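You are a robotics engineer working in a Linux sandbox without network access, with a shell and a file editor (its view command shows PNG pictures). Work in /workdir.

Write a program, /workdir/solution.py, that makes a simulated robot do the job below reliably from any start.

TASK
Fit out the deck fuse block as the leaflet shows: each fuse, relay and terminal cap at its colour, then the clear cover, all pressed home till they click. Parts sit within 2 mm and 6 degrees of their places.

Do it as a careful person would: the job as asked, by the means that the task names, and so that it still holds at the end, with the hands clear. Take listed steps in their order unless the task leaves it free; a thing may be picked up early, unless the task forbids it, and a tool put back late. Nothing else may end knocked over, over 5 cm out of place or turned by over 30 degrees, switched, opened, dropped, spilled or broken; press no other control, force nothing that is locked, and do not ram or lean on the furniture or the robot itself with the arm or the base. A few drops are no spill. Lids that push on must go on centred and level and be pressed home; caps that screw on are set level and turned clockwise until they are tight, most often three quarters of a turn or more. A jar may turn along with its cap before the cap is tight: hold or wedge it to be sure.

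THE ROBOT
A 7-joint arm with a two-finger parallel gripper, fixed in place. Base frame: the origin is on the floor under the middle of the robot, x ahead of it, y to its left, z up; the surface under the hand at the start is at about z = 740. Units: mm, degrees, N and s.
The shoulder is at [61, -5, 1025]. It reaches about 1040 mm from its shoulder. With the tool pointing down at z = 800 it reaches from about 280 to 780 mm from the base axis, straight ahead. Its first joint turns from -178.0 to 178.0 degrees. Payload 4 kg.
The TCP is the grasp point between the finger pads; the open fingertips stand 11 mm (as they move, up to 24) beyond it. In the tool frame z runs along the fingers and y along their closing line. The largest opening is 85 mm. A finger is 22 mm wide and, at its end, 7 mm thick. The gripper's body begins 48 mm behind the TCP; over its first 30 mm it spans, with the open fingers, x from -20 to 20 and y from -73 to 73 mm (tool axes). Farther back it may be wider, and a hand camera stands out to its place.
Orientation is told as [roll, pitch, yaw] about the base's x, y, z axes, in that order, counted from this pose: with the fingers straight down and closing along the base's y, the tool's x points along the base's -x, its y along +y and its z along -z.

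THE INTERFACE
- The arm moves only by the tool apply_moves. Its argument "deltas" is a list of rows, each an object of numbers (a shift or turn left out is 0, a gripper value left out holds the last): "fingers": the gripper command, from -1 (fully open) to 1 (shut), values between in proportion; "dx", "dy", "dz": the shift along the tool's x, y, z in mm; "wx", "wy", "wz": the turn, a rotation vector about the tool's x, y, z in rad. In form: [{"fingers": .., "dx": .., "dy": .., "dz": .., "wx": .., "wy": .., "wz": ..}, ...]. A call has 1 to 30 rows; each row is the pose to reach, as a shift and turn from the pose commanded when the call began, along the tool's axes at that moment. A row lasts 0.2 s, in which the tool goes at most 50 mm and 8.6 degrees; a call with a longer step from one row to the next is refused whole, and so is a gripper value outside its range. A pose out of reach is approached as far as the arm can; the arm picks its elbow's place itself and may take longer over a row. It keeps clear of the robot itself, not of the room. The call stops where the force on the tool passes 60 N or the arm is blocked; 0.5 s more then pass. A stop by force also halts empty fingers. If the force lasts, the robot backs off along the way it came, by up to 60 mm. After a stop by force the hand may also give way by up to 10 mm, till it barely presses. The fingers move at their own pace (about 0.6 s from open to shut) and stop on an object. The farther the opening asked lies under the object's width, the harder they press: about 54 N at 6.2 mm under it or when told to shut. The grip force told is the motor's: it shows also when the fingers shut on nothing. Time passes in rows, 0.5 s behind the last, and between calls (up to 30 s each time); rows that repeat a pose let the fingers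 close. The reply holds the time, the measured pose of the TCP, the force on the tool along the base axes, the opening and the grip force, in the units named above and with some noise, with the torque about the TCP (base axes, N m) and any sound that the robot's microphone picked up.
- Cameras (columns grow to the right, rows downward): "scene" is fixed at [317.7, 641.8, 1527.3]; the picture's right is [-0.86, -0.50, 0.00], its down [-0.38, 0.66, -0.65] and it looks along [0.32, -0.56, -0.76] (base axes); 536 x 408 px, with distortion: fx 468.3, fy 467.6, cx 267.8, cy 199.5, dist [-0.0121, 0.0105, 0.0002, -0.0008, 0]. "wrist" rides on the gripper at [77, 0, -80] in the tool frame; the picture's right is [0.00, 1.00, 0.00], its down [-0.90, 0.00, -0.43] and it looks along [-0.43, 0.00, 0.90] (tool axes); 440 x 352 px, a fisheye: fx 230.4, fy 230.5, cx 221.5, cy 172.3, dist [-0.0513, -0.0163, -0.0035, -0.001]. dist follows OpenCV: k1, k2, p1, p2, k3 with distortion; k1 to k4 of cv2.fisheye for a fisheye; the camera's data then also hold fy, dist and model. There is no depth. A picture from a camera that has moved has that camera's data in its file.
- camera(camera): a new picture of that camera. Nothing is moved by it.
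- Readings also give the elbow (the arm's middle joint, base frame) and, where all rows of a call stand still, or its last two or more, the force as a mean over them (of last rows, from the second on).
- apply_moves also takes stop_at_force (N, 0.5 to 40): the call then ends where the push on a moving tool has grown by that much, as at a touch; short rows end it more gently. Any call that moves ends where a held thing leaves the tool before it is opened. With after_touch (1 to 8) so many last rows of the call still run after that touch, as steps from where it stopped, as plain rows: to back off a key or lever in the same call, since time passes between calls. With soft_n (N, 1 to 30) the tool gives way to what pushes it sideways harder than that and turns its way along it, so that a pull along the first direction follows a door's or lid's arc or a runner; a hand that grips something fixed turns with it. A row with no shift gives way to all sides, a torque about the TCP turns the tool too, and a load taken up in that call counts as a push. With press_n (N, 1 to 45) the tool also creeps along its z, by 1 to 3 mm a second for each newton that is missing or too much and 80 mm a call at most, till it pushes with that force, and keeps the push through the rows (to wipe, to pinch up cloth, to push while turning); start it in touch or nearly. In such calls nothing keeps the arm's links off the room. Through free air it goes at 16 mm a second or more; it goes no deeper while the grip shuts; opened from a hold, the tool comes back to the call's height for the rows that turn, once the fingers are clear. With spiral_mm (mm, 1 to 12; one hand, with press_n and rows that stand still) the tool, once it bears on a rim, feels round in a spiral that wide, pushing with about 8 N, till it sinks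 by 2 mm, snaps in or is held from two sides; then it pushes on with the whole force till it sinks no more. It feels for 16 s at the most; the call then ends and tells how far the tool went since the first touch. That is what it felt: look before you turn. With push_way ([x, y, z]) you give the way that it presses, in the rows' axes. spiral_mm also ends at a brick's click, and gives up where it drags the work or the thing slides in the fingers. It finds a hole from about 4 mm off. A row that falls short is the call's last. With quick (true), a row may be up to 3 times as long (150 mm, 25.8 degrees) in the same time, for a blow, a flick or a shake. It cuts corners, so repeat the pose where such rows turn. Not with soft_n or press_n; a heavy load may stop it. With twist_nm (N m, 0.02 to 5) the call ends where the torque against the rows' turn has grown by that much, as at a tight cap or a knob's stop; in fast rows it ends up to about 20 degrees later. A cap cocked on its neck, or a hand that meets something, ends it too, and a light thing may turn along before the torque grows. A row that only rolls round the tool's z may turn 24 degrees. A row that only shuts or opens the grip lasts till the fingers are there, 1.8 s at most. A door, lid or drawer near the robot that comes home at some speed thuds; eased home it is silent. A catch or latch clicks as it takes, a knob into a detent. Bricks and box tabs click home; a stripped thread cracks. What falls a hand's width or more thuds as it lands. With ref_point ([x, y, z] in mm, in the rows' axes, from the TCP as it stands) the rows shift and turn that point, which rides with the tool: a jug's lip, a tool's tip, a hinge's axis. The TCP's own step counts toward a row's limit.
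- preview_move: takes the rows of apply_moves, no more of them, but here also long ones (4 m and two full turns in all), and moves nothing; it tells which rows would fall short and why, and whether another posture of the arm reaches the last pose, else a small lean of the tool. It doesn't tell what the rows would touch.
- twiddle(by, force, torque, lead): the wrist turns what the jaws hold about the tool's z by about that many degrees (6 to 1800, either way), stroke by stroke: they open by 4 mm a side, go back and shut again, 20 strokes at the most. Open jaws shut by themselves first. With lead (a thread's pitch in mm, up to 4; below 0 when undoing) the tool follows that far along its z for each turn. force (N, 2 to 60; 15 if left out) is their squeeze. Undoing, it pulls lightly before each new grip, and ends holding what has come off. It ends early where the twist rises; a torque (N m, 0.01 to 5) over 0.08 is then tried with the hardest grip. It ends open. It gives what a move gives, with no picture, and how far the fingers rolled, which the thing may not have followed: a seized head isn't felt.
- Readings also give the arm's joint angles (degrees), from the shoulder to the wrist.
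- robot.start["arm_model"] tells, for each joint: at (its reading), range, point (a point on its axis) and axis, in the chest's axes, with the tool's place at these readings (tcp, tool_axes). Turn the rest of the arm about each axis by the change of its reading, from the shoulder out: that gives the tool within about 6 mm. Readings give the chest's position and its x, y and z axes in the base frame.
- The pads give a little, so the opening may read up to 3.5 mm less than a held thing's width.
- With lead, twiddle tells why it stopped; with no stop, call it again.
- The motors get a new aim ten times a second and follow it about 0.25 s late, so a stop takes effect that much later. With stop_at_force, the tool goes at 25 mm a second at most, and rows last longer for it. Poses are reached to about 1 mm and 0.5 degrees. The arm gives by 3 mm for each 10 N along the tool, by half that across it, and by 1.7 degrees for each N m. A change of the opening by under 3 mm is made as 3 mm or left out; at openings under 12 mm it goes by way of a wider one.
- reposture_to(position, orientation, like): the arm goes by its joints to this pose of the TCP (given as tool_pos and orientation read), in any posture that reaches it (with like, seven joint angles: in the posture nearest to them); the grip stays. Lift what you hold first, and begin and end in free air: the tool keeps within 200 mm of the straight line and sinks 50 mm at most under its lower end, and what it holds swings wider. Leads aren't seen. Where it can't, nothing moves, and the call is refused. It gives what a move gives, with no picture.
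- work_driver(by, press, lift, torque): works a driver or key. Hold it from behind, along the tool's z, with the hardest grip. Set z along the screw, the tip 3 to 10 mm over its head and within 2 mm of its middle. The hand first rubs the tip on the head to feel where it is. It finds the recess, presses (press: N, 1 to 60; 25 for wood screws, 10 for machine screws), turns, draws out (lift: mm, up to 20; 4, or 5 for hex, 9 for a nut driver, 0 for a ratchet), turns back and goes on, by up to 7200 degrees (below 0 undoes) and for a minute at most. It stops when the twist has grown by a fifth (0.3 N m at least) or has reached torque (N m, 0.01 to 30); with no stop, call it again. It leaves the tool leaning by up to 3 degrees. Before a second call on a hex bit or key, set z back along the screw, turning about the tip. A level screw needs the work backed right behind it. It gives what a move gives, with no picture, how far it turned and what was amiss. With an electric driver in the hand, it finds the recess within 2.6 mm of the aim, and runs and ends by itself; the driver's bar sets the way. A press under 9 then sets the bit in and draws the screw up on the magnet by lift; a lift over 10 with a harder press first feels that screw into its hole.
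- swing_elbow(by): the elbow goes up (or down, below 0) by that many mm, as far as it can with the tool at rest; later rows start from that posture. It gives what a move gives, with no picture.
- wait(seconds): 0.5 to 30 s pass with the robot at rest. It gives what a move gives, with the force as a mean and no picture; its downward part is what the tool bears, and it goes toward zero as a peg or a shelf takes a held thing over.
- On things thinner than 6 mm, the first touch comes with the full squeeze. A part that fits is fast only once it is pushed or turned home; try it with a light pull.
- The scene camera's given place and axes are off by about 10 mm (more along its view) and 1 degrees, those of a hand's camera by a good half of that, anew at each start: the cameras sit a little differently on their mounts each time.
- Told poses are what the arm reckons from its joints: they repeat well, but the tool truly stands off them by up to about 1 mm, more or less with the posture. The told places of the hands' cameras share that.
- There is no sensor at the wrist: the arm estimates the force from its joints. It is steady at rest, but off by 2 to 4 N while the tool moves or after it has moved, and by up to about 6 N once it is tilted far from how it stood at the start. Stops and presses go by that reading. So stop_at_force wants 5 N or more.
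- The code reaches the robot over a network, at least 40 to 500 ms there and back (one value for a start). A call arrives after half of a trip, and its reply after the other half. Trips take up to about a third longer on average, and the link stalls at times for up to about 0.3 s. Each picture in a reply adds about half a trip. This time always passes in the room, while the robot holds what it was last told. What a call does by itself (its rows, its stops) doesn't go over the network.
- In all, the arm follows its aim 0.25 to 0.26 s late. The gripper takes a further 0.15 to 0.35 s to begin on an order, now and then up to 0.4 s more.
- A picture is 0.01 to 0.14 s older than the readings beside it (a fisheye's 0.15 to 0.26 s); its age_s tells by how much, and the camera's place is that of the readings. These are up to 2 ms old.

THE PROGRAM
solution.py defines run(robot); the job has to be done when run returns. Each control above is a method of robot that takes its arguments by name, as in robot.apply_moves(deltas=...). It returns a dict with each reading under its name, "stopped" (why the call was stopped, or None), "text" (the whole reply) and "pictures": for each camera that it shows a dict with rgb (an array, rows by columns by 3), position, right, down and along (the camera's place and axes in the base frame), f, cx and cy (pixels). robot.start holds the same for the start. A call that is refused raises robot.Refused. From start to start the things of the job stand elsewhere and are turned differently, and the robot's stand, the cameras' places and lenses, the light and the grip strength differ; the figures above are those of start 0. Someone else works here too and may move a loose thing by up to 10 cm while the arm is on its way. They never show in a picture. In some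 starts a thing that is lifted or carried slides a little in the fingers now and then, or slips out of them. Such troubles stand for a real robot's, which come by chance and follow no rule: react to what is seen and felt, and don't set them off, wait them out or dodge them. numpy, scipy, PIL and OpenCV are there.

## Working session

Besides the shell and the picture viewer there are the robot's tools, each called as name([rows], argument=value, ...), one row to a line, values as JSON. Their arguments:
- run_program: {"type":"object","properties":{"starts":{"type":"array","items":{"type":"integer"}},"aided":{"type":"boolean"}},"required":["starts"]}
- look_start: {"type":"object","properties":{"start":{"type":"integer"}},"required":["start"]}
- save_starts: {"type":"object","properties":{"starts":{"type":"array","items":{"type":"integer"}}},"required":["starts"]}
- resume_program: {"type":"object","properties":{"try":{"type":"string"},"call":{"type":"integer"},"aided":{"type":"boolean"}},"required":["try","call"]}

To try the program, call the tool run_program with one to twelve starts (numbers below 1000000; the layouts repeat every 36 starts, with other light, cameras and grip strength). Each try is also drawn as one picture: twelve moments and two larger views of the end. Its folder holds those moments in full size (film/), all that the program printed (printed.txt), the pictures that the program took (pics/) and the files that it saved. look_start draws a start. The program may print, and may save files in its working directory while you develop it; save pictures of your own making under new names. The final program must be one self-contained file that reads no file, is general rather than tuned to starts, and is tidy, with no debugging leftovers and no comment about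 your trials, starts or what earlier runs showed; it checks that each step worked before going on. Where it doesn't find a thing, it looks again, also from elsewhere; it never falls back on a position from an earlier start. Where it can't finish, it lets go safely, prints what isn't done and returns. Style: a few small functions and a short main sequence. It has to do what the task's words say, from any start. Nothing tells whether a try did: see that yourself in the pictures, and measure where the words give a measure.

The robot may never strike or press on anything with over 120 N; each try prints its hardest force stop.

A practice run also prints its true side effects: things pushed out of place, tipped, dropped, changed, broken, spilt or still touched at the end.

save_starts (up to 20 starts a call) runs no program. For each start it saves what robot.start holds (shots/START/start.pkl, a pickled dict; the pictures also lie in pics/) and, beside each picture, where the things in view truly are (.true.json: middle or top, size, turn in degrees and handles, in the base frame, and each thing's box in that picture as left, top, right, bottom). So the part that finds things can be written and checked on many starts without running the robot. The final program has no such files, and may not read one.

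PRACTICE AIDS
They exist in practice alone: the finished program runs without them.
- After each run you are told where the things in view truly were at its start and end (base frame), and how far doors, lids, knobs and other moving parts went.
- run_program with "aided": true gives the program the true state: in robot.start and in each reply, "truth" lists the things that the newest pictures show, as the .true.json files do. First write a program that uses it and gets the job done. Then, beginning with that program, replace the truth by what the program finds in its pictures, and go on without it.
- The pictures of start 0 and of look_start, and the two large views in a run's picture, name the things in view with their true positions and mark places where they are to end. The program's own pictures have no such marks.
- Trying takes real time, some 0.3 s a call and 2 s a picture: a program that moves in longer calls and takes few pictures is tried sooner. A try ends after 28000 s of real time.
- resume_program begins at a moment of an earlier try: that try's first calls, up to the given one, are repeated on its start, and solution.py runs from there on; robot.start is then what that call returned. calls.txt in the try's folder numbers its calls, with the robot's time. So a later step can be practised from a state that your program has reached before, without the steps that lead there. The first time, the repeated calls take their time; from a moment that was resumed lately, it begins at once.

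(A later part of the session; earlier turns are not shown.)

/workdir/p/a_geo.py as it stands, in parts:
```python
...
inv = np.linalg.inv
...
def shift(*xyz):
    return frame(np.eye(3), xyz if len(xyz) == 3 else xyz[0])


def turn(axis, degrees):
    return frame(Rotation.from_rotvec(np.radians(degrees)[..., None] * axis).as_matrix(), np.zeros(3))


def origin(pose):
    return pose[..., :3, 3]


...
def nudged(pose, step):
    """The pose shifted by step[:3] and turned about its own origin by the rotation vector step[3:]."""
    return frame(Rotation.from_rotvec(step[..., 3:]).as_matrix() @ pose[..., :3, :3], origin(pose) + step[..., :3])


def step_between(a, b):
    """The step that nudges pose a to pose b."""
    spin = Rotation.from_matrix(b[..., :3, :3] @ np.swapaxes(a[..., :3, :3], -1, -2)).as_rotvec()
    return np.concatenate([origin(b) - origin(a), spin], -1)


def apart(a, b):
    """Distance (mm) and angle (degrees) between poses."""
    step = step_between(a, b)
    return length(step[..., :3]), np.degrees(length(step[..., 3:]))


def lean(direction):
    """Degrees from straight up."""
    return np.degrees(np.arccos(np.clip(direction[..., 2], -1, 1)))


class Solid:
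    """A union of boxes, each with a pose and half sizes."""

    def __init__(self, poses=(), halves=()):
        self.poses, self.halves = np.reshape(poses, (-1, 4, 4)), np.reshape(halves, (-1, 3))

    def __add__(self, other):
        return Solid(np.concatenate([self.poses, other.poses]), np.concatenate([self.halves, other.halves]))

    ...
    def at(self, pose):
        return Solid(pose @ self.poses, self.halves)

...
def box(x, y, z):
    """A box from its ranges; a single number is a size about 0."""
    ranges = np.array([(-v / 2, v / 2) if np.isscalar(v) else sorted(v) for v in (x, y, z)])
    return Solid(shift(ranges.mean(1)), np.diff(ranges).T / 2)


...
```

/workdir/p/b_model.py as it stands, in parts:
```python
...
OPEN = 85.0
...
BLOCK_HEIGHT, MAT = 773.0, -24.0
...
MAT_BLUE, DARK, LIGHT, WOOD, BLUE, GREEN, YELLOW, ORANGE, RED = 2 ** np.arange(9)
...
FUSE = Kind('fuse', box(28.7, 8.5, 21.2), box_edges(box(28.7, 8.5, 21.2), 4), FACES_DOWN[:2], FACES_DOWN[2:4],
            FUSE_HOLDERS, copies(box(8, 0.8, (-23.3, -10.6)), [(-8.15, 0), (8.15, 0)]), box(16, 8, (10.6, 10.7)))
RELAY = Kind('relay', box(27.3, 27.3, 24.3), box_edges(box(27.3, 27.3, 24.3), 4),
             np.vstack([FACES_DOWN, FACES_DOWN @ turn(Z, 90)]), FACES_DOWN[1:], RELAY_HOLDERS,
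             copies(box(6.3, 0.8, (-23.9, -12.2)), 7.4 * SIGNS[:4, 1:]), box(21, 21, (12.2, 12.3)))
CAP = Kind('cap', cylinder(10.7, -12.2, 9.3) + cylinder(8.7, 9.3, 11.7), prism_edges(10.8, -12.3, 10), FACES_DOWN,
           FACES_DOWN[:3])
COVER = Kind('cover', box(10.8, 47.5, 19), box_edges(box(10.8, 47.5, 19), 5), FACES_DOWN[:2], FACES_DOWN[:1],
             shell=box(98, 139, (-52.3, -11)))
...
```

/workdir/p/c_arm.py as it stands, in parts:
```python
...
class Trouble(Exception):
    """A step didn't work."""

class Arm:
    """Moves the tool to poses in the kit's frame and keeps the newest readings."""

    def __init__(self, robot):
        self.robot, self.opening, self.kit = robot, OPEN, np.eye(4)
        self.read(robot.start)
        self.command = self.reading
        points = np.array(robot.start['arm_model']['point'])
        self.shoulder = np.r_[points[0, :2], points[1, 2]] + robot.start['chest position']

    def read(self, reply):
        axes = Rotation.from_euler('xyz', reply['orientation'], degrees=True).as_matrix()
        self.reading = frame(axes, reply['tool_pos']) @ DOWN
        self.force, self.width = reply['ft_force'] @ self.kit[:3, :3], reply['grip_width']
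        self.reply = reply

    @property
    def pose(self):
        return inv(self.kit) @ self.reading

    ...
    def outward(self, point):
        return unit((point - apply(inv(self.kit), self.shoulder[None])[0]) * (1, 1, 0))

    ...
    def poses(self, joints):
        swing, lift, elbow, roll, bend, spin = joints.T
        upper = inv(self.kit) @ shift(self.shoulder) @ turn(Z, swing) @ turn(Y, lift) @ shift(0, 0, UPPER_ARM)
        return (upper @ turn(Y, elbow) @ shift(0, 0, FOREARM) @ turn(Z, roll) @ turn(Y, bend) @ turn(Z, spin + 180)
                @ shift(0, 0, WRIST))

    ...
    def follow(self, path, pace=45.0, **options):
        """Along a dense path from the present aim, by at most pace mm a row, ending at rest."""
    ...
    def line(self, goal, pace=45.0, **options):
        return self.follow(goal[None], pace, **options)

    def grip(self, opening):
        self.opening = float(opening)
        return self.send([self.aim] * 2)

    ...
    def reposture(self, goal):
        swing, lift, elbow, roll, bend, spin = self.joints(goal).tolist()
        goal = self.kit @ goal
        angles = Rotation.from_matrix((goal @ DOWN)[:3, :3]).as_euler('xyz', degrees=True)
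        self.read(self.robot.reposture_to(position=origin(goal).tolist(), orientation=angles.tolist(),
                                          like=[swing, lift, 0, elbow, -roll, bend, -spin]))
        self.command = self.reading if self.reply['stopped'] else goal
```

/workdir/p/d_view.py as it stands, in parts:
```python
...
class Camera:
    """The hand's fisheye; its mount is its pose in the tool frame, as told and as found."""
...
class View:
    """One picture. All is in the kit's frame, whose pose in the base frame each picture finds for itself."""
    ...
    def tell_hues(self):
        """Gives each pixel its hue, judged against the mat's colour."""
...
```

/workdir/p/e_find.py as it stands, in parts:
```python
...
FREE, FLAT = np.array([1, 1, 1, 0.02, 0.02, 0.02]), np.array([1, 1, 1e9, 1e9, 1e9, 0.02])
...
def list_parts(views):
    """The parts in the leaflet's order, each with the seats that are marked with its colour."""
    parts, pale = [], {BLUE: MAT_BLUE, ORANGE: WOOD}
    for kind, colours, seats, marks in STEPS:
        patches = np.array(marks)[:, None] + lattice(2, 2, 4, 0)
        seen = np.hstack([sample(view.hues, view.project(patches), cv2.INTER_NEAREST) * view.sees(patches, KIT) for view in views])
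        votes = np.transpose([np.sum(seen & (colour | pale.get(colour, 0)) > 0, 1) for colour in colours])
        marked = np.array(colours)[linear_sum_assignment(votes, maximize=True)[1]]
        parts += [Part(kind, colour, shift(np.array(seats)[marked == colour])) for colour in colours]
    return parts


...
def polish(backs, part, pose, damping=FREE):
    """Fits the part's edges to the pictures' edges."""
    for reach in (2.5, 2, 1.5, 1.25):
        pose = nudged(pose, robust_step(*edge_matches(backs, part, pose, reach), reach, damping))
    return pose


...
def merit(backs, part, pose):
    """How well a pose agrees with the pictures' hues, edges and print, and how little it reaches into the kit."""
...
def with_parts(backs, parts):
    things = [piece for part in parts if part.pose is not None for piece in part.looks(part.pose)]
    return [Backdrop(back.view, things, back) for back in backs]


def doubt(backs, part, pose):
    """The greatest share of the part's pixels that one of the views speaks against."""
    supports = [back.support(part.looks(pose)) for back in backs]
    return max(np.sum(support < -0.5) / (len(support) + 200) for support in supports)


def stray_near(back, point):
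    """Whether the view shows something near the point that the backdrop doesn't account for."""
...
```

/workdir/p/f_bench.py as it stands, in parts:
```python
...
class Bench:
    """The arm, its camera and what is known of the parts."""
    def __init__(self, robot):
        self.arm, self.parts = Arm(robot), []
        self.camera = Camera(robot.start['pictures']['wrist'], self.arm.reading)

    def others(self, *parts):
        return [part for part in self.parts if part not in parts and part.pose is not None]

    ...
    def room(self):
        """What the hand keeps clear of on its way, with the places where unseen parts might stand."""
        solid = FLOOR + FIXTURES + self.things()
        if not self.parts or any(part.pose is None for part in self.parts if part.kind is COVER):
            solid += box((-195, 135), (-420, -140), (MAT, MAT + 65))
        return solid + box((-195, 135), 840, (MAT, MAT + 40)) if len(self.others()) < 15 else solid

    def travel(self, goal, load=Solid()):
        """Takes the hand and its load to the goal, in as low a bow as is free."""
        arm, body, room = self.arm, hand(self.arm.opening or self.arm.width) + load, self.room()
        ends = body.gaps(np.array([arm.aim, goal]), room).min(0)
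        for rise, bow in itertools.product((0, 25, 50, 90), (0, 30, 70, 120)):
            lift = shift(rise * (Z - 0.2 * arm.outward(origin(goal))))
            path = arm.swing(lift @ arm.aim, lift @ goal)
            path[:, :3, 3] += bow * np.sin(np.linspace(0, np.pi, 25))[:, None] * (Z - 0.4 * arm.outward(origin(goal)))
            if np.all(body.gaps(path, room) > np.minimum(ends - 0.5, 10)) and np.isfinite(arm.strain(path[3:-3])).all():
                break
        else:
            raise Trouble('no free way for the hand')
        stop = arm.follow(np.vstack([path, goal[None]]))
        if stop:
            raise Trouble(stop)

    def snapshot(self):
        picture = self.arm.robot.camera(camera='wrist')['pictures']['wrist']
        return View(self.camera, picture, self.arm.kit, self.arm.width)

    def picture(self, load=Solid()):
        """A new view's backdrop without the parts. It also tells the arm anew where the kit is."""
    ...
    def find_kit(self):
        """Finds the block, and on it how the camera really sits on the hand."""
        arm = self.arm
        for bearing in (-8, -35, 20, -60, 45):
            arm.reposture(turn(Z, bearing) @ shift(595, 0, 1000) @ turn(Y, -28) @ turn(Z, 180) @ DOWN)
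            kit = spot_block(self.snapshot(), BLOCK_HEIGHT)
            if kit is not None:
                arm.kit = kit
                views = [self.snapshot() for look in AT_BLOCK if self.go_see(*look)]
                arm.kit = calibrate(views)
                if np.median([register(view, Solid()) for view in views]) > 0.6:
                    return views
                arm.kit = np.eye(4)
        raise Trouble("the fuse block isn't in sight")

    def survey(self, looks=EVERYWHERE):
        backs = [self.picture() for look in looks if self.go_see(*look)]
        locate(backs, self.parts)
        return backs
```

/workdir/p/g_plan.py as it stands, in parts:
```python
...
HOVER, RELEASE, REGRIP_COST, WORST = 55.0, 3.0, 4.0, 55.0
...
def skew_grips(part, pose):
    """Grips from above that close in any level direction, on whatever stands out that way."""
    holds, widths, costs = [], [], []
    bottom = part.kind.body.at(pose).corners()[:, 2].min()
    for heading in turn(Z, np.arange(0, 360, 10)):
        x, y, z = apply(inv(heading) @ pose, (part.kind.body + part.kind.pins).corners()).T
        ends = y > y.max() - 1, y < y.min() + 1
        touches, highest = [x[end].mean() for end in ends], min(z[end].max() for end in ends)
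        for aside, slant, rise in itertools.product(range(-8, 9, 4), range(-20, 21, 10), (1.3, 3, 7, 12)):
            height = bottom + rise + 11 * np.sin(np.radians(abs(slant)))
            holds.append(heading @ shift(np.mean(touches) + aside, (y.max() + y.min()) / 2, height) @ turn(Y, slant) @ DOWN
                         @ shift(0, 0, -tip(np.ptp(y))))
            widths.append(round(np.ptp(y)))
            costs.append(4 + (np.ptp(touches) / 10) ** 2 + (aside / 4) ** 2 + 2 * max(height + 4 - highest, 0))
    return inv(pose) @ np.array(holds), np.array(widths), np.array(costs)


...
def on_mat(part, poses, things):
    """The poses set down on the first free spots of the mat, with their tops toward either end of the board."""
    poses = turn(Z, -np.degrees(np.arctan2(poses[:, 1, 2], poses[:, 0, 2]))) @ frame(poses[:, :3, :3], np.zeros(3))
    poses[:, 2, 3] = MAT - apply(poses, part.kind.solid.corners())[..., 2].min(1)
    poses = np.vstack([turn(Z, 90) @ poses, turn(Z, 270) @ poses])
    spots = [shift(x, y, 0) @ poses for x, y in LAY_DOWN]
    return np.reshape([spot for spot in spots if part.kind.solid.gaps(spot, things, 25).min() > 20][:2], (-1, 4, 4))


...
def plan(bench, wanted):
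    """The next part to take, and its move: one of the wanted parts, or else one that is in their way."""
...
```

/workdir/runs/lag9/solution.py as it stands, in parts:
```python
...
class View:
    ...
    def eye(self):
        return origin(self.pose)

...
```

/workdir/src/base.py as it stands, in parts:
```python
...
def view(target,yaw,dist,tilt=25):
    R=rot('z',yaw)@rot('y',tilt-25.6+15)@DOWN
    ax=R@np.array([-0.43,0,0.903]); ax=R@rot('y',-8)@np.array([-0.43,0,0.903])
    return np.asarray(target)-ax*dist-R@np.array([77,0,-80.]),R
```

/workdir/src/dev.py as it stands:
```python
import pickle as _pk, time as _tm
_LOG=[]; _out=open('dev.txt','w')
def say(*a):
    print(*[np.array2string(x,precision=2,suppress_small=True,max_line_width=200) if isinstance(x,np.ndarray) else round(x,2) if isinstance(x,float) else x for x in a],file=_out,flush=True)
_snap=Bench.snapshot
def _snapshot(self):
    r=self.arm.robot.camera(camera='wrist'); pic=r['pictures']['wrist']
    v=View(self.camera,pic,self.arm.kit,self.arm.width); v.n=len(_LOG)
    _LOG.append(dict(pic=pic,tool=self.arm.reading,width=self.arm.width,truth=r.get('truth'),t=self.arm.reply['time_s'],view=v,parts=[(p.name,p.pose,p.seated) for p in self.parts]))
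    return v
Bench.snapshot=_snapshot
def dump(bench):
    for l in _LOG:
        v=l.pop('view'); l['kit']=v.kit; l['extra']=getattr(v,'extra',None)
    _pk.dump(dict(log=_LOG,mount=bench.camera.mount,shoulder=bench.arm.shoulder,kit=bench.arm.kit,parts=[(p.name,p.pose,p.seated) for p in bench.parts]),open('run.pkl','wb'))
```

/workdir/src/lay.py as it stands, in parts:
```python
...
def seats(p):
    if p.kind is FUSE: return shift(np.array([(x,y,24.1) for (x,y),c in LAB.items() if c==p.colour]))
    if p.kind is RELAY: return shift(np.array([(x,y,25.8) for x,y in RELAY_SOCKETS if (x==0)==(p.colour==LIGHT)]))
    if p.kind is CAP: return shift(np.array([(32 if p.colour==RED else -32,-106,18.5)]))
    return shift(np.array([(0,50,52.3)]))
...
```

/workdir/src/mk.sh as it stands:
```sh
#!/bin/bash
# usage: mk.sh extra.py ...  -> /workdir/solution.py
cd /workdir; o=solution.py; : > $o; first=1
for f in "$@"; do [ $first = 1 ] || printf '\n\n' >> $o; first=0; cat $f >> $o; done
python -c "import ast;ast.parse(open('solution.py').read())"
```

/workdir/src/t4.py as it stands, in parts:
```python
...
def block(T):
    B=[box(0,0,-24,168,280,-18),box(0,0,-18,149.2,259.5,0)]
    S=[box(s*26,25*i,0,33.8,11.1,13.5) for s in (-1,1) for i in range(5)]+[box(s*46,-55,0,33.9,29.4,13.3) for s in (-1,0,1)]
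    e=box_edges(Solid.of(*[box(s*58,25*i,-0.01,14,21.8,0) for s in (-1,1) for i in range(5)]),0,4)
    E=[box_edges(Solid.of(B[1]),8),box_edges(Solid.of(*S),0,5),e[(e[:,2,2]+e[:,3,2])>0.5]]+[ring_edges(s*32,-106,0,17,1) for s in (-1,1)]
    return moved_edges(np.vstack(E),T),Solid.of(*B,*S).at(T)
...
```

```bash
cd /workdir; python - <<'E'
s=open('p/g_plan.py').read()
s=s.replace("for heading in turn(Z, np.arange(0, 360, 10)):","for heading in turn(Z, bearing(pose[:3, 2]) + np.arange(0, 360, 10)):")
s=s.replace("        for aside, slant, rise in","        cost = 4 + (np.ptp(touches) / 10) ** 2 + 1.5 * sum(np.ptp(x[end]) < 12 for end in ends)\n        for aside, slant, rise in")
s=s.replace("costs.append(4 + (np.ptp(touches) / 10) ** 2 + (aside","costs.append(cost + (aside")
s=s.replace("turn(Z, -np.degrees(np.arctan2(poses[:, 1, 2], poses[:, 0, 2])))","turn(Z, -bearing(poses[:, :3, 2]))")
open('p/g_plan.py','w').write(s)
s=open('p/a_geo.py').read()
s=s.replace('''class Solid:''','''def bearing(direction):
    return np.degrees(np.arctan2(direction[..., 1], direction[..., 0]))


class Solid:''')
open('p/a_geo.py','w').write(s)

s=open('p/c_arm.py').read()
s=s.replace("        self.robot, self.opening, self.kit = robot, OPEN, np.eye(4)\n","        self.robot, self.opening, self.kit, self.clicks = robot, OPEN, np.eye(4), 0\n")
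s=s.replace("        self.reply = reply\n","        self.reply = reply\n        self.clicks += 'snap' in str(reply.get('heard'))\n")
s=s.replace('''    def grip(self''','''    def reach(self, goal, pace=45.0, **options):
        """Moves by as much as the measured pose is off the goal."""
        return self.line(nudged(self.aim, step_between(self.pose, goal)), pace, **options)

    def settle(self, goal):
        for _ in range(3):
            distance, angle = apart(self.pose, goal)
            if distance > 0.3 or angle > 0.4:
                check(self.reach(goal))

    def grip(self''')
s=s.replace('''class Arm:''','''def check(stop):
    if stop:
        raise Trouble(stop)


class Arm:''')
open('p/c_arm.py','w').write(s)

s=open('p/f_bench.py').read()
s=s.replace("self.arm, self.parts = Arm(robot), []","self.arm, self.parts, self.held = Arm(robot), [], None")
s=s.replace("if part not in parts and part.pose is not None]","if part not in (*parts, self.held) and part.pose is not None]")
s=s.replace("        return solid + box((-195, 135), 840, (MAT, MAT + 40)) if len(self.others()) < 15 else solid","        unsure = not self.parts or any(part.pose is None for part in self.parts)\n        return solid + box((-195, 135), 840, (MAT, MAT + 40)) if unsure else solid")
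s=s.replace('''        stop = arm.follow(np.vstack([path, goal[None]]))
        if stop:
            raise Trouble(stop)
''','''        check(arm.follow(np.vstack([path, goal[None]])))
''')
s=s.replace("for bearing in (-8, -35, 20, -60, 45):\n            arm.reposture(turn(Z, bearing)","for azimuth in (-8, -35, 20, -60, 45):\n            arm.reposture(turn(Z, azimuth)")
s+='''
    def search(self, point):
        """Looks round the point from close by, and everywhere if a part is still missing."""
        self.survey([(*point[:2], *look, 175) for look in ((270, 30), (180, -15), (180, 20), (90, 30))])
        if any(part.pose is None for part in self.parts):
            self.survey()
'''
open('p/f_bench.py','w').write(s)
E
cat > p/h_work.py <<'E'
# ---------------------------------------------------------------- handling the parts

TOUCH = 8.0
# How far above its seat a part first meets the block.
ENTRY = {FUSE: 12.5, RELAY: 11.4, CAP: 18.0, COVER: 8.0}


def confirm(bench, part):
    """Checks from above that the part is where it was and that nothing else has come near it."""
    back, = with_parts([bench.picture()], bench.others(part))
    refit = polish([back], part, part.pose, FLAT)
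    say('confirm', step_between(part.pose, refit)[[0, 1, 5]] * (1, 1, 57.3), doubt([back], part, part.pose), doubt([back], part, refit), merit([back], part, part.pose), merit([back], part, refit), stray_near(*with_parts([back], [part]), origin(part.pose)))
    part.pose = max(part.pose, refit, key=lambda pose: merit([back], part, pose))
    if doubt([back], part, part.pose) > 0.25:
        raise Trouble(f'the {part.name} has moved')


def take(bench, part, move):
    arm = bench.arm
    arm.opening = move.width + 2 * move.slack
    bench.travel(part.pose @ move.hold @ shift(0, 0, -HOVER))
    confirm(bench, part)
    tool = part.pose @ move.hold
    check(arm.reach(tool @ shift(0, 0, -26), 8))
    note('near', arm, tool @ shift(0, 0, -26))
    arm.settle(tool @ shift(0, 0, -26))
    note('settled', arm, tool @ shift(0, 0, -26))
    stop = arm.reach(tool, 5, stop_at_force=TOUCH)
    note('at', arm, tool, stop)
    if apart(arm.pose, tool)[0] > 2.5:
        raise Trouble(f'the fingers met something at the {part.name}')
    move.hold = inv(part.pose) @ arm.pose if move.stage < 3 else move.hold
    arm.grip(0)
    note('shut', arm, tool)
    if not (15 < arm.width if move.stage == 3 else -3.5 < arm.width - move.width < 2.5):
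        raise Trouble(f"the {part.name} isn't between the fingers")
    bench.held = part
    up = part.pose[:3, 2] if part.pose[2, 2] > 0.5 else Z
    check(arm.line(shift(20 * up) @ arm.aim, 8) or arm.line(shift(20 * Z) @ arm.aim, 15))


def let_go(bench, move, pose):
    arm, part = bench.arm, bench.held
    bench.held, part.pose = None, pose
    arm.grip(arm.width + 2 * RELEASE)
    note('open', arm, pose @ move.hold)
    check(arm.line(arm.aim @ shift(0, 0, -HOVER), 12))


def press(arm, force, idle):
    """Raises the downward push to the force. The arm gives outward as it pushes, so the aim leads that way."""
    clicks = arm.clicks
    for _ in range(8):
        load = (arm.force - idle)[2]
        if arm.clicks > clicks or load > force - 2:
            break
        check(arm.line(shift(-0.6 * min(force - load, 12) * (Z + 0.35 * arm.outward(origin(arm.pose)))) @ arm.aim, 4))
        note('press', arm, arm.goal, arm.force - idle, arm.clicks)
    return arm.clicks > clicks


def put(bench, part, move):
    arm = bench.arm
    load = part.kind.solid.at(inv(move.hold))
    bench.travel(shift(0, 0, HOVER) @ move.target @ move.hold, load)
    back = bench.picture(load)
    back.view.extra = part.name, move.hold, move.stage
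    tool = arm.goal = move.target @ move.hold
    above = shift(0, 0, ENTRY[part.kind] + 4) @ tool
    check(arm.reach(above, 10))
    arm.settle(above)
    note('above', arm, above)
    idle, clicks = arm.force, arm.clicks
    if move.stage:
        stop = arm.reach(shift(0, 0, -1) @ tool, 4, stop_at_force=TOUCH)
        note('down', arm, tool, arm.force - idle, stop)
        if stop and 'left' in stop:
            raise Trouble(stop)
        let_go(bench, move, move.target if move.stage < 3 else None)
        return
    check(arm.reach(tool, 4))
    note('down', arm, tool, arm.force - idle, arm.clicks)
    relaxed = arm.aim
    if arm.clicks == clicks:
        press(arm, 42, idle)
    check(arm.line(relaxed, 8))
    note('eased', arm, tool, arm.force - idle, arm.clicks)
    part.seated = arm.clicks > clicks
    let_go(bench, move, move.target)
    if not part.seated:
        say('NOT SEATED')
        part.seated = True


def recover(bench):
    arm = bench.arm
    if bench.held:
        bench.held.pose, bench.held = None, None
    arm.grip(min(arm.width + 8, OPEN))
    arm.line(arm.pose @ shift(0, 0, -40), 12)


def fit_out(bench, wanted):
    for _ in range(14):
        left = [part for part in wanted if not part.seated]
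        if not left:
            return
        if all(part.pose is None for part in left):
            bench.survey()
            continue
        part, move = plan(bench, [part for part in left if part.pose is not None])
        say('\n==', part.name, origin(part.pose), 'stage', move.stage, 'cost', move.cost, 'w', move.width, move.slack, 'slants', lean(-(part.pose @ move.hold)[:3, 2]), lean(-(move.target @ move.hold)[:3, 2]), origin(move.target), 't', bench.arm.reply['time_s'], 'pic', len(_LOG))
        spot = origin(part.pose)
        try:
            take(bench, part, move)
            spot = origin(move.target)
            put(bench, part, move)
        except Trouble as trouble:
            say('TROUBLE', trouble)
            recover(bench)
            bench.search(spot)
        else:
            if part.pose is None:
                bench.search(spot)
    raise Trouble(f"the {wanted[0].name} isn't seated")
E
cat > p/z_main.py <<'E'
def run(robot):
    bench = Bench(robot)
    try:
        bench.parts = list_parts(bench.find_kit())
        bench.survey()
        for _, wanted in itertools.groupby(bench.parts, lambda part: part.name):
            fit_out(bench, list(wanted))
    except (Trouble, robot.Refused) as trouble:
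        print('Stopped:', trouble)
    finally:
        bench.arm.line(shift(0, 0, 80) @ bench.arm.aim)
        bench.snapshot()
        dump(bench)
E
cat >> src/dev.py <<'E'
def note(tag,arm,goal,*more):
    s=step_between(goal,arm.pose)
    say(f'  {tag:8}',s[:3].round(1),np.degrees(s[3:]).round(1),'F',arm.force.round(0),'w',arm.width,*[m.round(0) if isinstance(m,np.ndarray) else m for m in more])
E
sed -i 's/r=self.arm.robot.camera(camera=.wrist.); /r=self.arm.robot.camera(camera="wrist"); /' src/dev.py
src/mk.sh p/[a-y]_*.py src/dev.py p/z_main.py; cd src; cat > t28.py <<'E'
from lay import *
for f in sorted(glob.glob('/workdir/runs/015_*/run.pkl')):
    D=pickle.load(open(f,'rb')); L=D['log']; cam=Camera(L[0]['pic'],L[0]['tool']); cam.mount=D['mount']
    V=[View(cam,l['pic'],l['kit'],l['width']) for l in L[1:7]]
    for v in V: v.tell_hues()
    P=list_parts(V); print(all(np.allclose(p.seats,seats(p)) for p in P),end=' ')
E
OMP_NUM_THREADS=1 python t28.py
```

```text
True True True True True True True True True True True True 
```

```bash
cd /workdir; python - <<'E'
s=open('p/e_find.py').read()
s=s.replace("    parts, pale = [], {BLUE: MAT_BLUE, ORANGE: WOOD}\n","    parts, pale = [], {BLUE: MAT_BLUE, ORANGE: WOOD}\n    for view in views:\n        view.tell_hues()\n")
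open('p/e_find.py','w').write(s)
E
cat > src/b.sh <<'E'
cd /workdir; src/mk.sh p/[a-y]_*.py src/dev.py p/z_main.py
E
chmod +x src/b.sh; src/b.sh
```

```text
(no output)
```

run_program(starts=[1,5,9,3], aided=true)

```text
start 1: the program crashed; ended at 289 s after 155 calls; force stops 0; side effects: none; picture: runs/016_start1/film.png
truly, at the start (base frame, mm): blue maxi fuse middle [478.0, -11.0, 753.0], turned -128.0 degrees; blue maxi fuse middle [580.0, 36.0, 767.0], turned -90.0 degrees; yellow maxi fuse middle [548.0, 130.0, 753.0], turned 29.0 degrees; yellow maxi fuse middle [580.0, 180.0, 767.0], turned -90.0 degrees; orange maxi fuse middle [510.0, 108.0, 767.0], turned -90.0 degrees; orange maxi fuse middle [580.0, 108.0, 767.0], turned -90.0 degrees; green maxi fuse middle [510.0, 144.0, 767.0], turned -90.0 degrees; green maxi fuse middle [580.0, 144.0, 767.0], turned -90.0 degrees; red maxi fuse middle [510.0, 72.0, 767.0], turned -90.0 degrees; red maxi fuse middle [580.0, 72.0, 767.0], turned -90.0 degrees; black plug-in relay middle [706.0, 175.0, 763.0], turned 50.0 degrees; grey plug-in relay middle [670.0, 103.0, 769.0], turned -90.0 degrees; black plug-in relay middle [740.0, 54.0, 763.0], turned -27.0 degrees; red terminal cap middle [528.0, -356.0, 761.0], turned -136.0 degrees; black terminal cap middle [512.0, -492.0, 761.0], turned -108.0 degrees; clear fuse cover middle [635.0, -415.0, 780.0], turned -90.0 degrees
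truly, at the end (base frame, mm): blue maxi fuse middle [647.0, -56.0, 791.0], turned -90.0 degrees; blue maxi fuse middle [596.0, -131.0, 791.0], turned -90.0 degrees; yellow maxi fuse middle [539.0, 129.0, 761.0], turned -72.0 degrees; yellow maxi fuse middle [595.0, -106.0, 791.0], turned -90.0 degrees; orange maxi fuse middle [505.0, 106.0, 767.0], turned -90.0 degrees; green maxi fuse middle [504.0, 142.0, 767.0], turned -90.0 degrees; green maxi fuse middle [574.0, 143.0, 767.0], turned -90.0 degrees; red maxi fuse middle [505.0, 70.0, 767.0], turned -90.0 degrees; black plug-in relay middle [700.0, 175.0, 763.0], turned 50.0 degrees; grey plug-in relay middle [665.0, 102.0, 769.0], turned -90.0 degrees; black plug-in relay middle [735.0, 54.0, 763.0], turned -28.0 degrees; red terminal cap middle [526.0, -358.0, 761.0], turned -136.0 degrees; black terminal cap middle [511.0, -494.0, 761.0], turned -107.0 degrees; clear fuse cover middle [634.0, -416.0, 780.0], turned -90.0 degrees; fuse kit board middle [592.0, -156.0, 751.0], turned -90.0 degrees; deck fuse block middle [622.0, -156.0, 773.0], turned -90.0 degrees
Traceback (most recent call last):
  File "solution.py", line 1260, in run
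    fit_out(bench, list(wanted))
    ~~~~~~~^^^^^^^^^^^^^^^^^^^^^
  File "solution.py", line 1223, in fit_out
    put(bench, part, move)
    ~~~^^^^^^^^^^^^^^^^^^^
  File "solution.py", line 1185, in put
    let_go(bench, move, move.target if move.stage < 3 else None)
    ~~~~~~^^^^^^^^^^^^^^^^^^^^^^^^^^^^^^^^^^^^^^^^^^^^^^^^^^^^^^
  File "solution.py", line 1152, in let_go
    note('open', arm, pose @ move.hold)
                      ~~~~~^~~~~~~~~~~
ValueError: matmul: Input operand 0 does not have enough dimensions (has 0, gufunc core with signature (n?,k),(k,m?)->(n?,m?) requires 1)

start 5: the program crashed; ended at 277 s after 132 calls; force stops 0; side effects: none; picture: runs/016_start5/film.png
truly, at the start (base frame, mm): blue maxi fuse middle [480.0, 12.0, 753.0], turned -19.0 degrees; blue maxi fuse middle [580.0, 36.0, 767.0], turned -90.0 degrees; yellow maxi fuse middle [510.0, 180.0, 767.0], turned -90.0 degrees; yellow maxi fuse middle [580.0, 180.0, 767.0], turned -90.0 degrees; orange maxi fuse middle [510.0, 108.0, 767.0], turned -90.0 degrees; orange maxi fuse middle [580.0, 108.0, 767.0], turned -90.0 degrees; green maxi fuse middle [510.0, 144.0, 767.0], turned -90.0 degrees; green maxi fuse middle [580.0, 144.0, 767.0], turned -90.0 degrees; red maxi fuse middle [511.0, -45.0, 753.0], turned 99.0 degrees; red maxi fuse middle [580.0, 72.0, 767.0], turned -90.0 degrees; black plug-in relay middle [670.0, 165.0, 769.0], turned -90.0 degrees; grey plug-in relay middle [708.0, 102.0, 763.0], turned 7.0 degrees; black plug-in relay middle [670.0, 41.0, 769.0], turned -90.0 degrees; red terminal cap middle [531.0, -387.0, 761.0], turned -52.0 degrees; black terminal cap middle [532.0, -454.0, 761.0], turned -96.0 degrees; clear fuse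 cover middle [685.0, -457.0, 780.0], turned -134.0 degrees
truly, at the end (base frame, mm): blue maxi fuse middle [480.0, -180.0, 764.0], turned -180.0 degrees; blue maxi fuse middle [651.0, -55.0, 792.0], turned -90.0 degrees; yellow maxi fuse middle [510.0, 180.0, 767.0], turned -90.0 degrees; orange maxi fuse middle [510.0, 108.0, 767.0], turned -90.0 degrees; orange maxi fuse middle [580.0, 108.0, 767.0], turned -90.0 degrees; green maxi fuse middle [510.0, 144.0, 767.0], turned -90.0 degrees; red maxi fuse middle [511.0, -45.0, 753.0], turned 94.0 degrees; red maxi fuse middle [580.0, 72.0, 767.0], turned -90.0 degrees; grey plug-in relay middle [708.0, 102.0, 763.0], turned 6.0 degrees; black plug-in relay middle [670.0, 41.0, 769.0], turned -90.0 degrees; red terminal cap middle [531.0, -387.0, 761.0], turned -52.0 degrees; black terminal cap middle [532.0, -454.0, 761.0], turned -96.0 degrees; clear fuse cover middle [685.0, -457.0, 780.0], turned -134.0 degrees; fuse kit board middle [595.0, -155.0, 751.0], turned -90.0 degrees; deck fuse block middle [625.0, -155.0, 773.0], turned -90.0 degrees; fuse block leaflet middle [878.0, -139.0, 873.0], turned -89.0 degrees
Traceback (most recent call last):
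  File "solution.py", line 1260, in run
    fit_out(bench, list(wanted))
    ~~~~~~~^^^^^^^^^^^^^^^^^^^^^
  File "solution.py", line 1223, in fit_out
    put(bench, part, move)
    ~~~^^^^^^^^^^^^^^^^^^^
  File "solution.py", line 1185, in put
    let_go(bench, move, move.target if move.stage < 3 else None)
    ~~~~~~^^^^^^^^^^^^^^^^^^^^^^^^^^^^^^^^^^^^^^^^^^^^^^^^^^^^^^
  File "solution.py", line 1152, in let_go
    note('open', arm, pose @ move.hold)
                      ~~~~~^~~~~~~~~~~
ValueError: matmul: Input operand 0 does not have enough dimensions (has 0, gufunc core with signature (n?,k),(k,m?)->(n?,m?) requires 1)

start 9: the program crashed; ended at 779 s after 444 calls; force stops 0; side effects: none; picture: runs/016_start9/film.png
truly, at the start (base frame, mm): blue maxi fuse middle [467.0, 82.0, 753.0], turned -108.0 degrees; blue maxi fuse middle [580.0, 86.0, 767.0], turned -90.0 degrees; yellow maxi fuse middle [537.0, 261.0, 753.0], turned -144.0 degrees; yellow maxi fuse middle [580.0, 230.0, 767.0], turned -90.0 degrees; orange maxi fuse middle [510.0, 158.0, 767.0], turned -90.0 degrees; orange maxi fuse middle [580.0, 158.0, 767.0], turned -90.0 degrees; green maxi fuse middle [545.0, 185.0, 761.0], turned 124.0 degrees; green maxi fuse middle [588.0, 272.0, 753.0], turned 19.0 degrees; red maxi fuse middle [510.0, 122.0, 767.0], turned -90.0 degrees; red maxi fuse middle [580.0, 122.0, 767.0], turned -90.0 degrees; black plug-in relay middle [640.0, 299.0, 763.0], turned 4.0 degrees; grey plug-in relay middle [670.0, 153.0, 769.0], turned -90.0 degrees; black plug-in relay middle [648.0, 82.0, 770.0], turned 136.0 degrees; red terminal cap middle [541.0, -287.0, 761.0], turned -57.0 degrees; black terminal cap middle [553.0, -391.0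, 761.0], turned -85.0 degrees; clear fuse cover middle [685.0, -395.0, 780.0], turned -72.0 degrees
truly, at the end (base frame, mm): blue maxi fuse middle [599.0, -80.0, 791.0], turned -90.0 degrees; blue maxi fuse middle [651.0, -5.0, 791.0], turned -90.0 degrees; yellow maxi fuse middle [599.0, -55.0, 791.0], turned 90.0 degrees; yellow maxi fuse middle [651.0, -30.0, 791.0], turned -90.0 degrees; orange maxi fuse middle [651.0, -55.0, 791.0], turned -90.0 degrees; orange maxi fuse middle [599.0, -105.0, 791.0], turned 90.0 degrees; green maxi fuse middle [651.0, -80.0, 791.0], turned 90.0 degrees; green maxi fuse middle [584.0, -5.0, 791.0], turned -90.0 degrees; red maxi fuse middle [651.0, -105.0, 791.0], turned 90.0 degrees; red maxi fuse middle [475.0, 12.0, 753.0], turned 4.0 degrees; black plug-in relay middle [640.0, 299.0, 763.0], turned 4.0 degrees; grey plug-in relay middle [670.0, 153.0, 769.0], turned -90.0 degrees; black plug-in relay middle [648.0, 81.0, 769.0], turned 136.0 degrees; red terminal cap middle [541.0, -287.0, 761.0], turned -57.0 degrees; black terminal cap middle [553.0, -391.0, 761.0], turned -85.0 degrees; clear fuse cover middle [685.0, -395.0, 780.0], turned -72.0 degrees
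Traceback (most recent call last):
  File "solution.py", line 1260, in run
    fit_out(bench, list(wanted))
    ~~~~~~~^^^^^^^^^^^^^^^^^^^^^
  File "solution.py", line 1223, in fit_out
    put(bench, part, move)
    ~~~^^^^^^^^^^^^^^^^^^^
  File "solution.py", line 1185, in put
    let_go(bench, move, move.target if move.stage < 3 else None)
    ~~~~~~^^^^^^^^^^^^^^^^^^^^^^^^^^^^^^^^^^^^^^^^^^^^^^^^^^^^^^
  File "solution.py", line 1152, in let_go
    note('open', arm, pose @ move.hold)
                      ~~~~~^~~~~~~~~~~
ValueError: matmul: Input operand 0 does not have enough dimensions (has 0, gufunc core with signature (n?,k),(k,m?)->(n?,m?) requires 1)

start 3: the program crashed; ended at 242 s after 117 calls; force stops 0; side effects: none; picture: runs/016_start3/film.png
truly, at the start (base frame, mm): blue maxi fuse middle [510.0, -64.0, 767.0], turned -90.0 degrees; blue maxi fuse middle [600.0, -87.0, 753.0], turned 1.0 degrees; yellow maxi fuse middle [478.0, 135.0, 753.0], turned 25.0 degrees; yellow maxi fuse middle [580.0, 80.0, 767.0], turned -90.0 degrees; orange maxi fuse middle [510.0, 8.0, 767.0], turned -90.0 degrees; orange maxi fuse middle [580.0, 8.0, 767.0], turned -90.0 degrees; green maxi fuse middle [564.0, 147.0, 753.0], turned 20.0 degrees; green maxi fuse middle [580.0, 44.0, 767.0], turned -90.0 degrees; red maxi fuse middle [510.0, -28.0, 767.0], turned -90.0 degrees; red maxi fuse middle [580.0, -28.0, 767.0], turned -90.0 degrees; black plug-in relay middle [649.0, 156.0, 763.0], turned 64.0 degrees; grey plug-in relay middle [670.0, 3.0, 769.0], turned -90.0 degrees; black plug-in relay middle [670.0, -59.0, 769.0], turned -90.0 degrees; red terminal cap middle [498.0, -392.0, 761.0], turned 19.0 degrees; black terminal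 cap middle [543.0, -525.0, 761.0], turned 127.0 degrees; clear fuse cover middle [635.0, -515.0, 780.0], turned -90.0 degrees
truly, at the end (base frame, mm): blue maxi fuse middle [599.0, -230.0, 791.0], turned -90.0 degrees; blue maxi fuse middle [480.0, -209.0, 753.0], turned 6.0 degrees; yellow maxi fuse middle [478.0, 135.0, 753.0], turned 23.0 degrees; yellow maxi fuse middle [580.0, 80.0, 767.0], turned -90.0 degrees; orange maxi fuse middle [510.0, 8.0, 767.0], turned -90.0 degrees; orange maxi fuse middle [580.0, 8.0, 767.0], turned -90.0 degrees; green maxi fuse middle [564.0, 147.0, 753.0], turned 19.0 degrees; green maxi fuse middle [580.0, 44.0, 767.0], turned -90.0 degrees; red maxi fuse middle [510.0, -28.0, 767.0], turned -90.0 degrees; red maxi fuse middle [580.0, -28.0, 767.0], turned -90.0 degrees; black plug-in relay middle [649.0, 156.0, 763.0], turned 66.0 degrees; grey plug-in relay middle [670.0, 3.0, 769.0], turned -90.0 degrees; black plug-in relay middle [670.0, -59.0, 769.0], turned -90.0 degrees; red terminal cap middle [498.0, -392.0, 761.0], turned 19.0 degrees; black terminal cap middle [543.0, -525.0, 761.0], turned 127.0 degrees; clear fuse cover middle [635.0, -515.0, 780.0], turned -90.0 degrees
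Traceback (most recent call last):
  File "solution.py", line 1260, in run
    fit_out(bench, list(wanted))
    ~~~~~~~^^^^^^^^^^^^^^^^^^^^^
  File "solution.py", line 1223, in fit_out
    put(bench, part, move)
    ~~~^^^^^^^^^^^^^^^^^^^
  File "solution.py", line 1185, in put
    let_go(bench, move, move.target if move.stage < 3 else None)
    ~~~~~~^^^^^^^^^^^^^^^^^^^^^^^^^^^^^^^^^^^^^^^^^^^^^^^^^^^^^^
  File "solution.py", line 1152, in let_go
    note('open', arm, pose @ move.hold)
                      ~~~~~^~~~~~~~~~~
ValueError: matmul: Input operand 0 does not have enough dimensions (has 0, gufunc core with signature (n?,k),(k,m?)->(n?,m?) requires 1)
```

```bash
cd /workdir; cat runs/016_start1/dev.txt | cut -c1-150
```

```text
== blue fuse [-45.12 190.98   0.4 ] stage 0 cost 1.37 w 8.9 4.5 slants 0.57 0.0 [-26.   25.   24.1] t 85.5 pic 27
confirm [ 0.24  0.35 -0.18] 0.01 0.02 456.58 472.41 False
  near     [-0.1  0.1 -0.6] [-0.   0.1  0. ] F [-0.  1.  1.] w 18.0
  settled  [-0.   0.5  0.5] [ 0.1 -0.4  0. ] F [-1.  1. -0.] w 18.0
  at       [-0.  -0.6 -0.6] [-0.1  0.2  0. ] F [-0. -0.  1.] w 18.0 None
  shut     [ 0.1 -0.6 -0.5] [-0.1  0.2  0. ] F [-0. -0.  1.] w 8.8
  above    [-0.9 -0.2  0.7] [-0.1 -0.2 -0. ] F [-0.  1.  1.] w 8.8
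  down     [ 0.6 -0.1  5.5] [ 0.1  0.2 -0. ] F [-3. -0. 11.] w 8.8 [-3. -1. 10.] 0
  press    [ 0.2 -0.1  0.6] [ 0.  -0.2  0.1] F [-2. -0. 15.] w 8.8 [-2. -1. 14.] 1
  eased    [ 0.4 -0.2  0.6] [ 0.2  0.1 -0. ] F [-1. -1.  4.] w 8.8 [-1. -1.  3.] 1
  open     [-0.2  0.1 -0.3] [ 0.2  0.1 -0. ] F [-1. -1.  1.] w 14.5

== blue fuse [-142.75  147.98  -19.45] stage 1 cost 15.29 w 29.2 4.5 slants 37.5 52.5 [-45.  191.    0.3] t 148.9 pic 29
confirm [0.03 0.13 1.2 ] 0.07 0.07 608.27 617.54 False
  near     [ 0.5 -0.3 -0.1] [ 0.1  0.2 -0.5] F [2. 1. 1.] w 38.5
  settled  [-0.2  0.  -0. ] [-0.2 -0.2  0. ] F [0. 0. 1.] w 38.5
  at       [-0.8  0.2  0.1] [ 0.2 -0.1 -0. ] F [ 0. -0.  0.] w 38.5 None
  shut     [-0.7  0.3  0.3] [ 0.2 -0.1 -0. ] F [ 0. -0.  1.] w 29.2
  above    [-0.2  0.3  0.4] [-0.1 -0.  -0.3] F [-0. -1.  1.] w 29.2
  down     [0.2 0.1 2.2] [ 0.1 -0.4  0.2] F [-1. -2.  7.] w 29.2 [-1. -1.  6.] None
  open     [0.1 0.1 2.1] [ 0.1 -0.5  0.1] F [-2. -1.  1.] w 34.8

== blue fuse [-45.  191.    0.3] stage 0 cost 1.38 w 8.9 4.5 slants 0.0 0.0 [ 26.  100.   24.1] t 181.3 pic 31
confirm [-0.35  0.88 -0.44] 0.04 0.02 400.11 466.99 False
  near     [ 0.4 -0.2 -0.5] [-0.3  0.1  0.3] F [-1.  1.  1.] w 18.0
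  settled  [-0.1  0.2  0.1] [ 0.1 -0.2 -0.2] F [-1.  1.  1.] w 18.0
  at       [-0.  -0.1  0.1] [0.4 0.3 0.3] F [-2.  1.  1.] w 18.0 None
  shut     [-0.3 -0.4  0.3] [0.  0.3 0.2] F [-1.  0.  0.] w 8.8
  above    [ 0.5 -0.1 -0. ] [ 0.1 -0.1  0. ] F [-0.  1.  1.] w 8.8
  down     [ 0.5 -0.4  6. ] [-0.4 -0.  -0.1] F [-2.  1.  9.] w 8.8 [-1. -1.  9.] 1
  press    [ 0.3 -0.3  4.6] [-0.4 -0.4 -0.1] F [-2.  1. 18.] w 8.8 [-2. -1. 17.] 1
  press    [-0.3 -0.5  0.3] [-0.4 -0.7 -0.1] F [ 0.  0. 20.] w 8.8 [ 1. -1. 20.] 2
  eased    [ 0.1 -0.5  0.3] [-0.4 -0.1 -0.1] F [ 2. -0.  1.] w 8.8 [ 2. -1. -0.] 2
  open     [-0.8  0.   0.2] [-0.1  0.4 -0.1] F [-1.  1.  0.] w 14.5

== yellow fuse [-44.95 334.91   0.43] stage 0 cost 1.97 w 29.2 4.5 slants 1.54 0.0 [-26.   50.   24.1] t 214.2 pic 33
confirm [-0.07  0.21  0.24] 0.0 0.0 921.34 892.58 False
  near     [-0.8  0.2  0.2] [ 0.2 -0.2  0.3] F [-1. -1.  1.] w 38.5
  settled  [-0.6 -0.2  0.4] [ 0.2 -0.3  0.2] F [-1. -0. -0.] w 38.5
  at       [ 0.1 -0.  -0.2] [-0.2  0.  -0.3] F [-0.  0.  0.] w 38.5 None
  shut     [ 0.2 -0.   0.1] [-0.2  0.  -0.3] F [-0.  0.  1.] w 29.2
  above    [ 0.2 -0.1 -0.5] [-0.1  0.1 -0.1] F [ 0. -1.  1.] w 29.2
  down     [-0.4 -0.   5.8] [ 0.1 -0.2  0. ] F [-4.  1. 10.] w 29.2 [-5.  1.  9.] 2
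  press    [-0.2  0.1  1.1] [-0.1 -0.4  0. ] F [-2. -0. 13.] w 29.2 [-2.  0. 12.] 3
  eased    [-0.1 -0.1  1.1] [ 0.1 -0.3  0. ] F [-1.  1.  2.] w 29.2 [-1.  1.  1.] 3
  open     [ 0.4  0.7 -0.1] [ 0.1 -0.3  0. ] F [-1.  0. -1.] w 35.5

== yellow fuse [-82.16 281.04 -19.45] stage 3 cost 33.43 w 42 4.5 slants 0.0 0.0 [-145.     40.    -19.45] t 249.7 pic 35
confirm [-0.1   0.26  0.36] 0.02 0.02 973.1 1013.72 False
  near     [-0.7 -0.  -0.3] [ 0.1 -0.  -0.3] F [-1. -1.  1.] w 50.8
  settled  [-0.4  0.1  0.7] [-0.4 -0.1 -0.3] F [ 1.  1. -1.] w 50.8
  at       [-0.   0.6 -0.2] [-0.  -0.2  0.2] F [0. 0. 0.] w 50.8 None
  shut     [0.3 2.7 0.8] [ 0.2 -0.2  1. ] F [-0.  4.  2.] w 41.5
  above    [0.4 0.1 0.4] [-0.3  0.1  0.1] F [-0. -0.  0.] w 0.0
  down     [ 0.3 -0.7  0.8] [ 0.1  0.2 -0. ] F [-2. -1.  6.] w 0.0 [-2. -1.  6.] None
```

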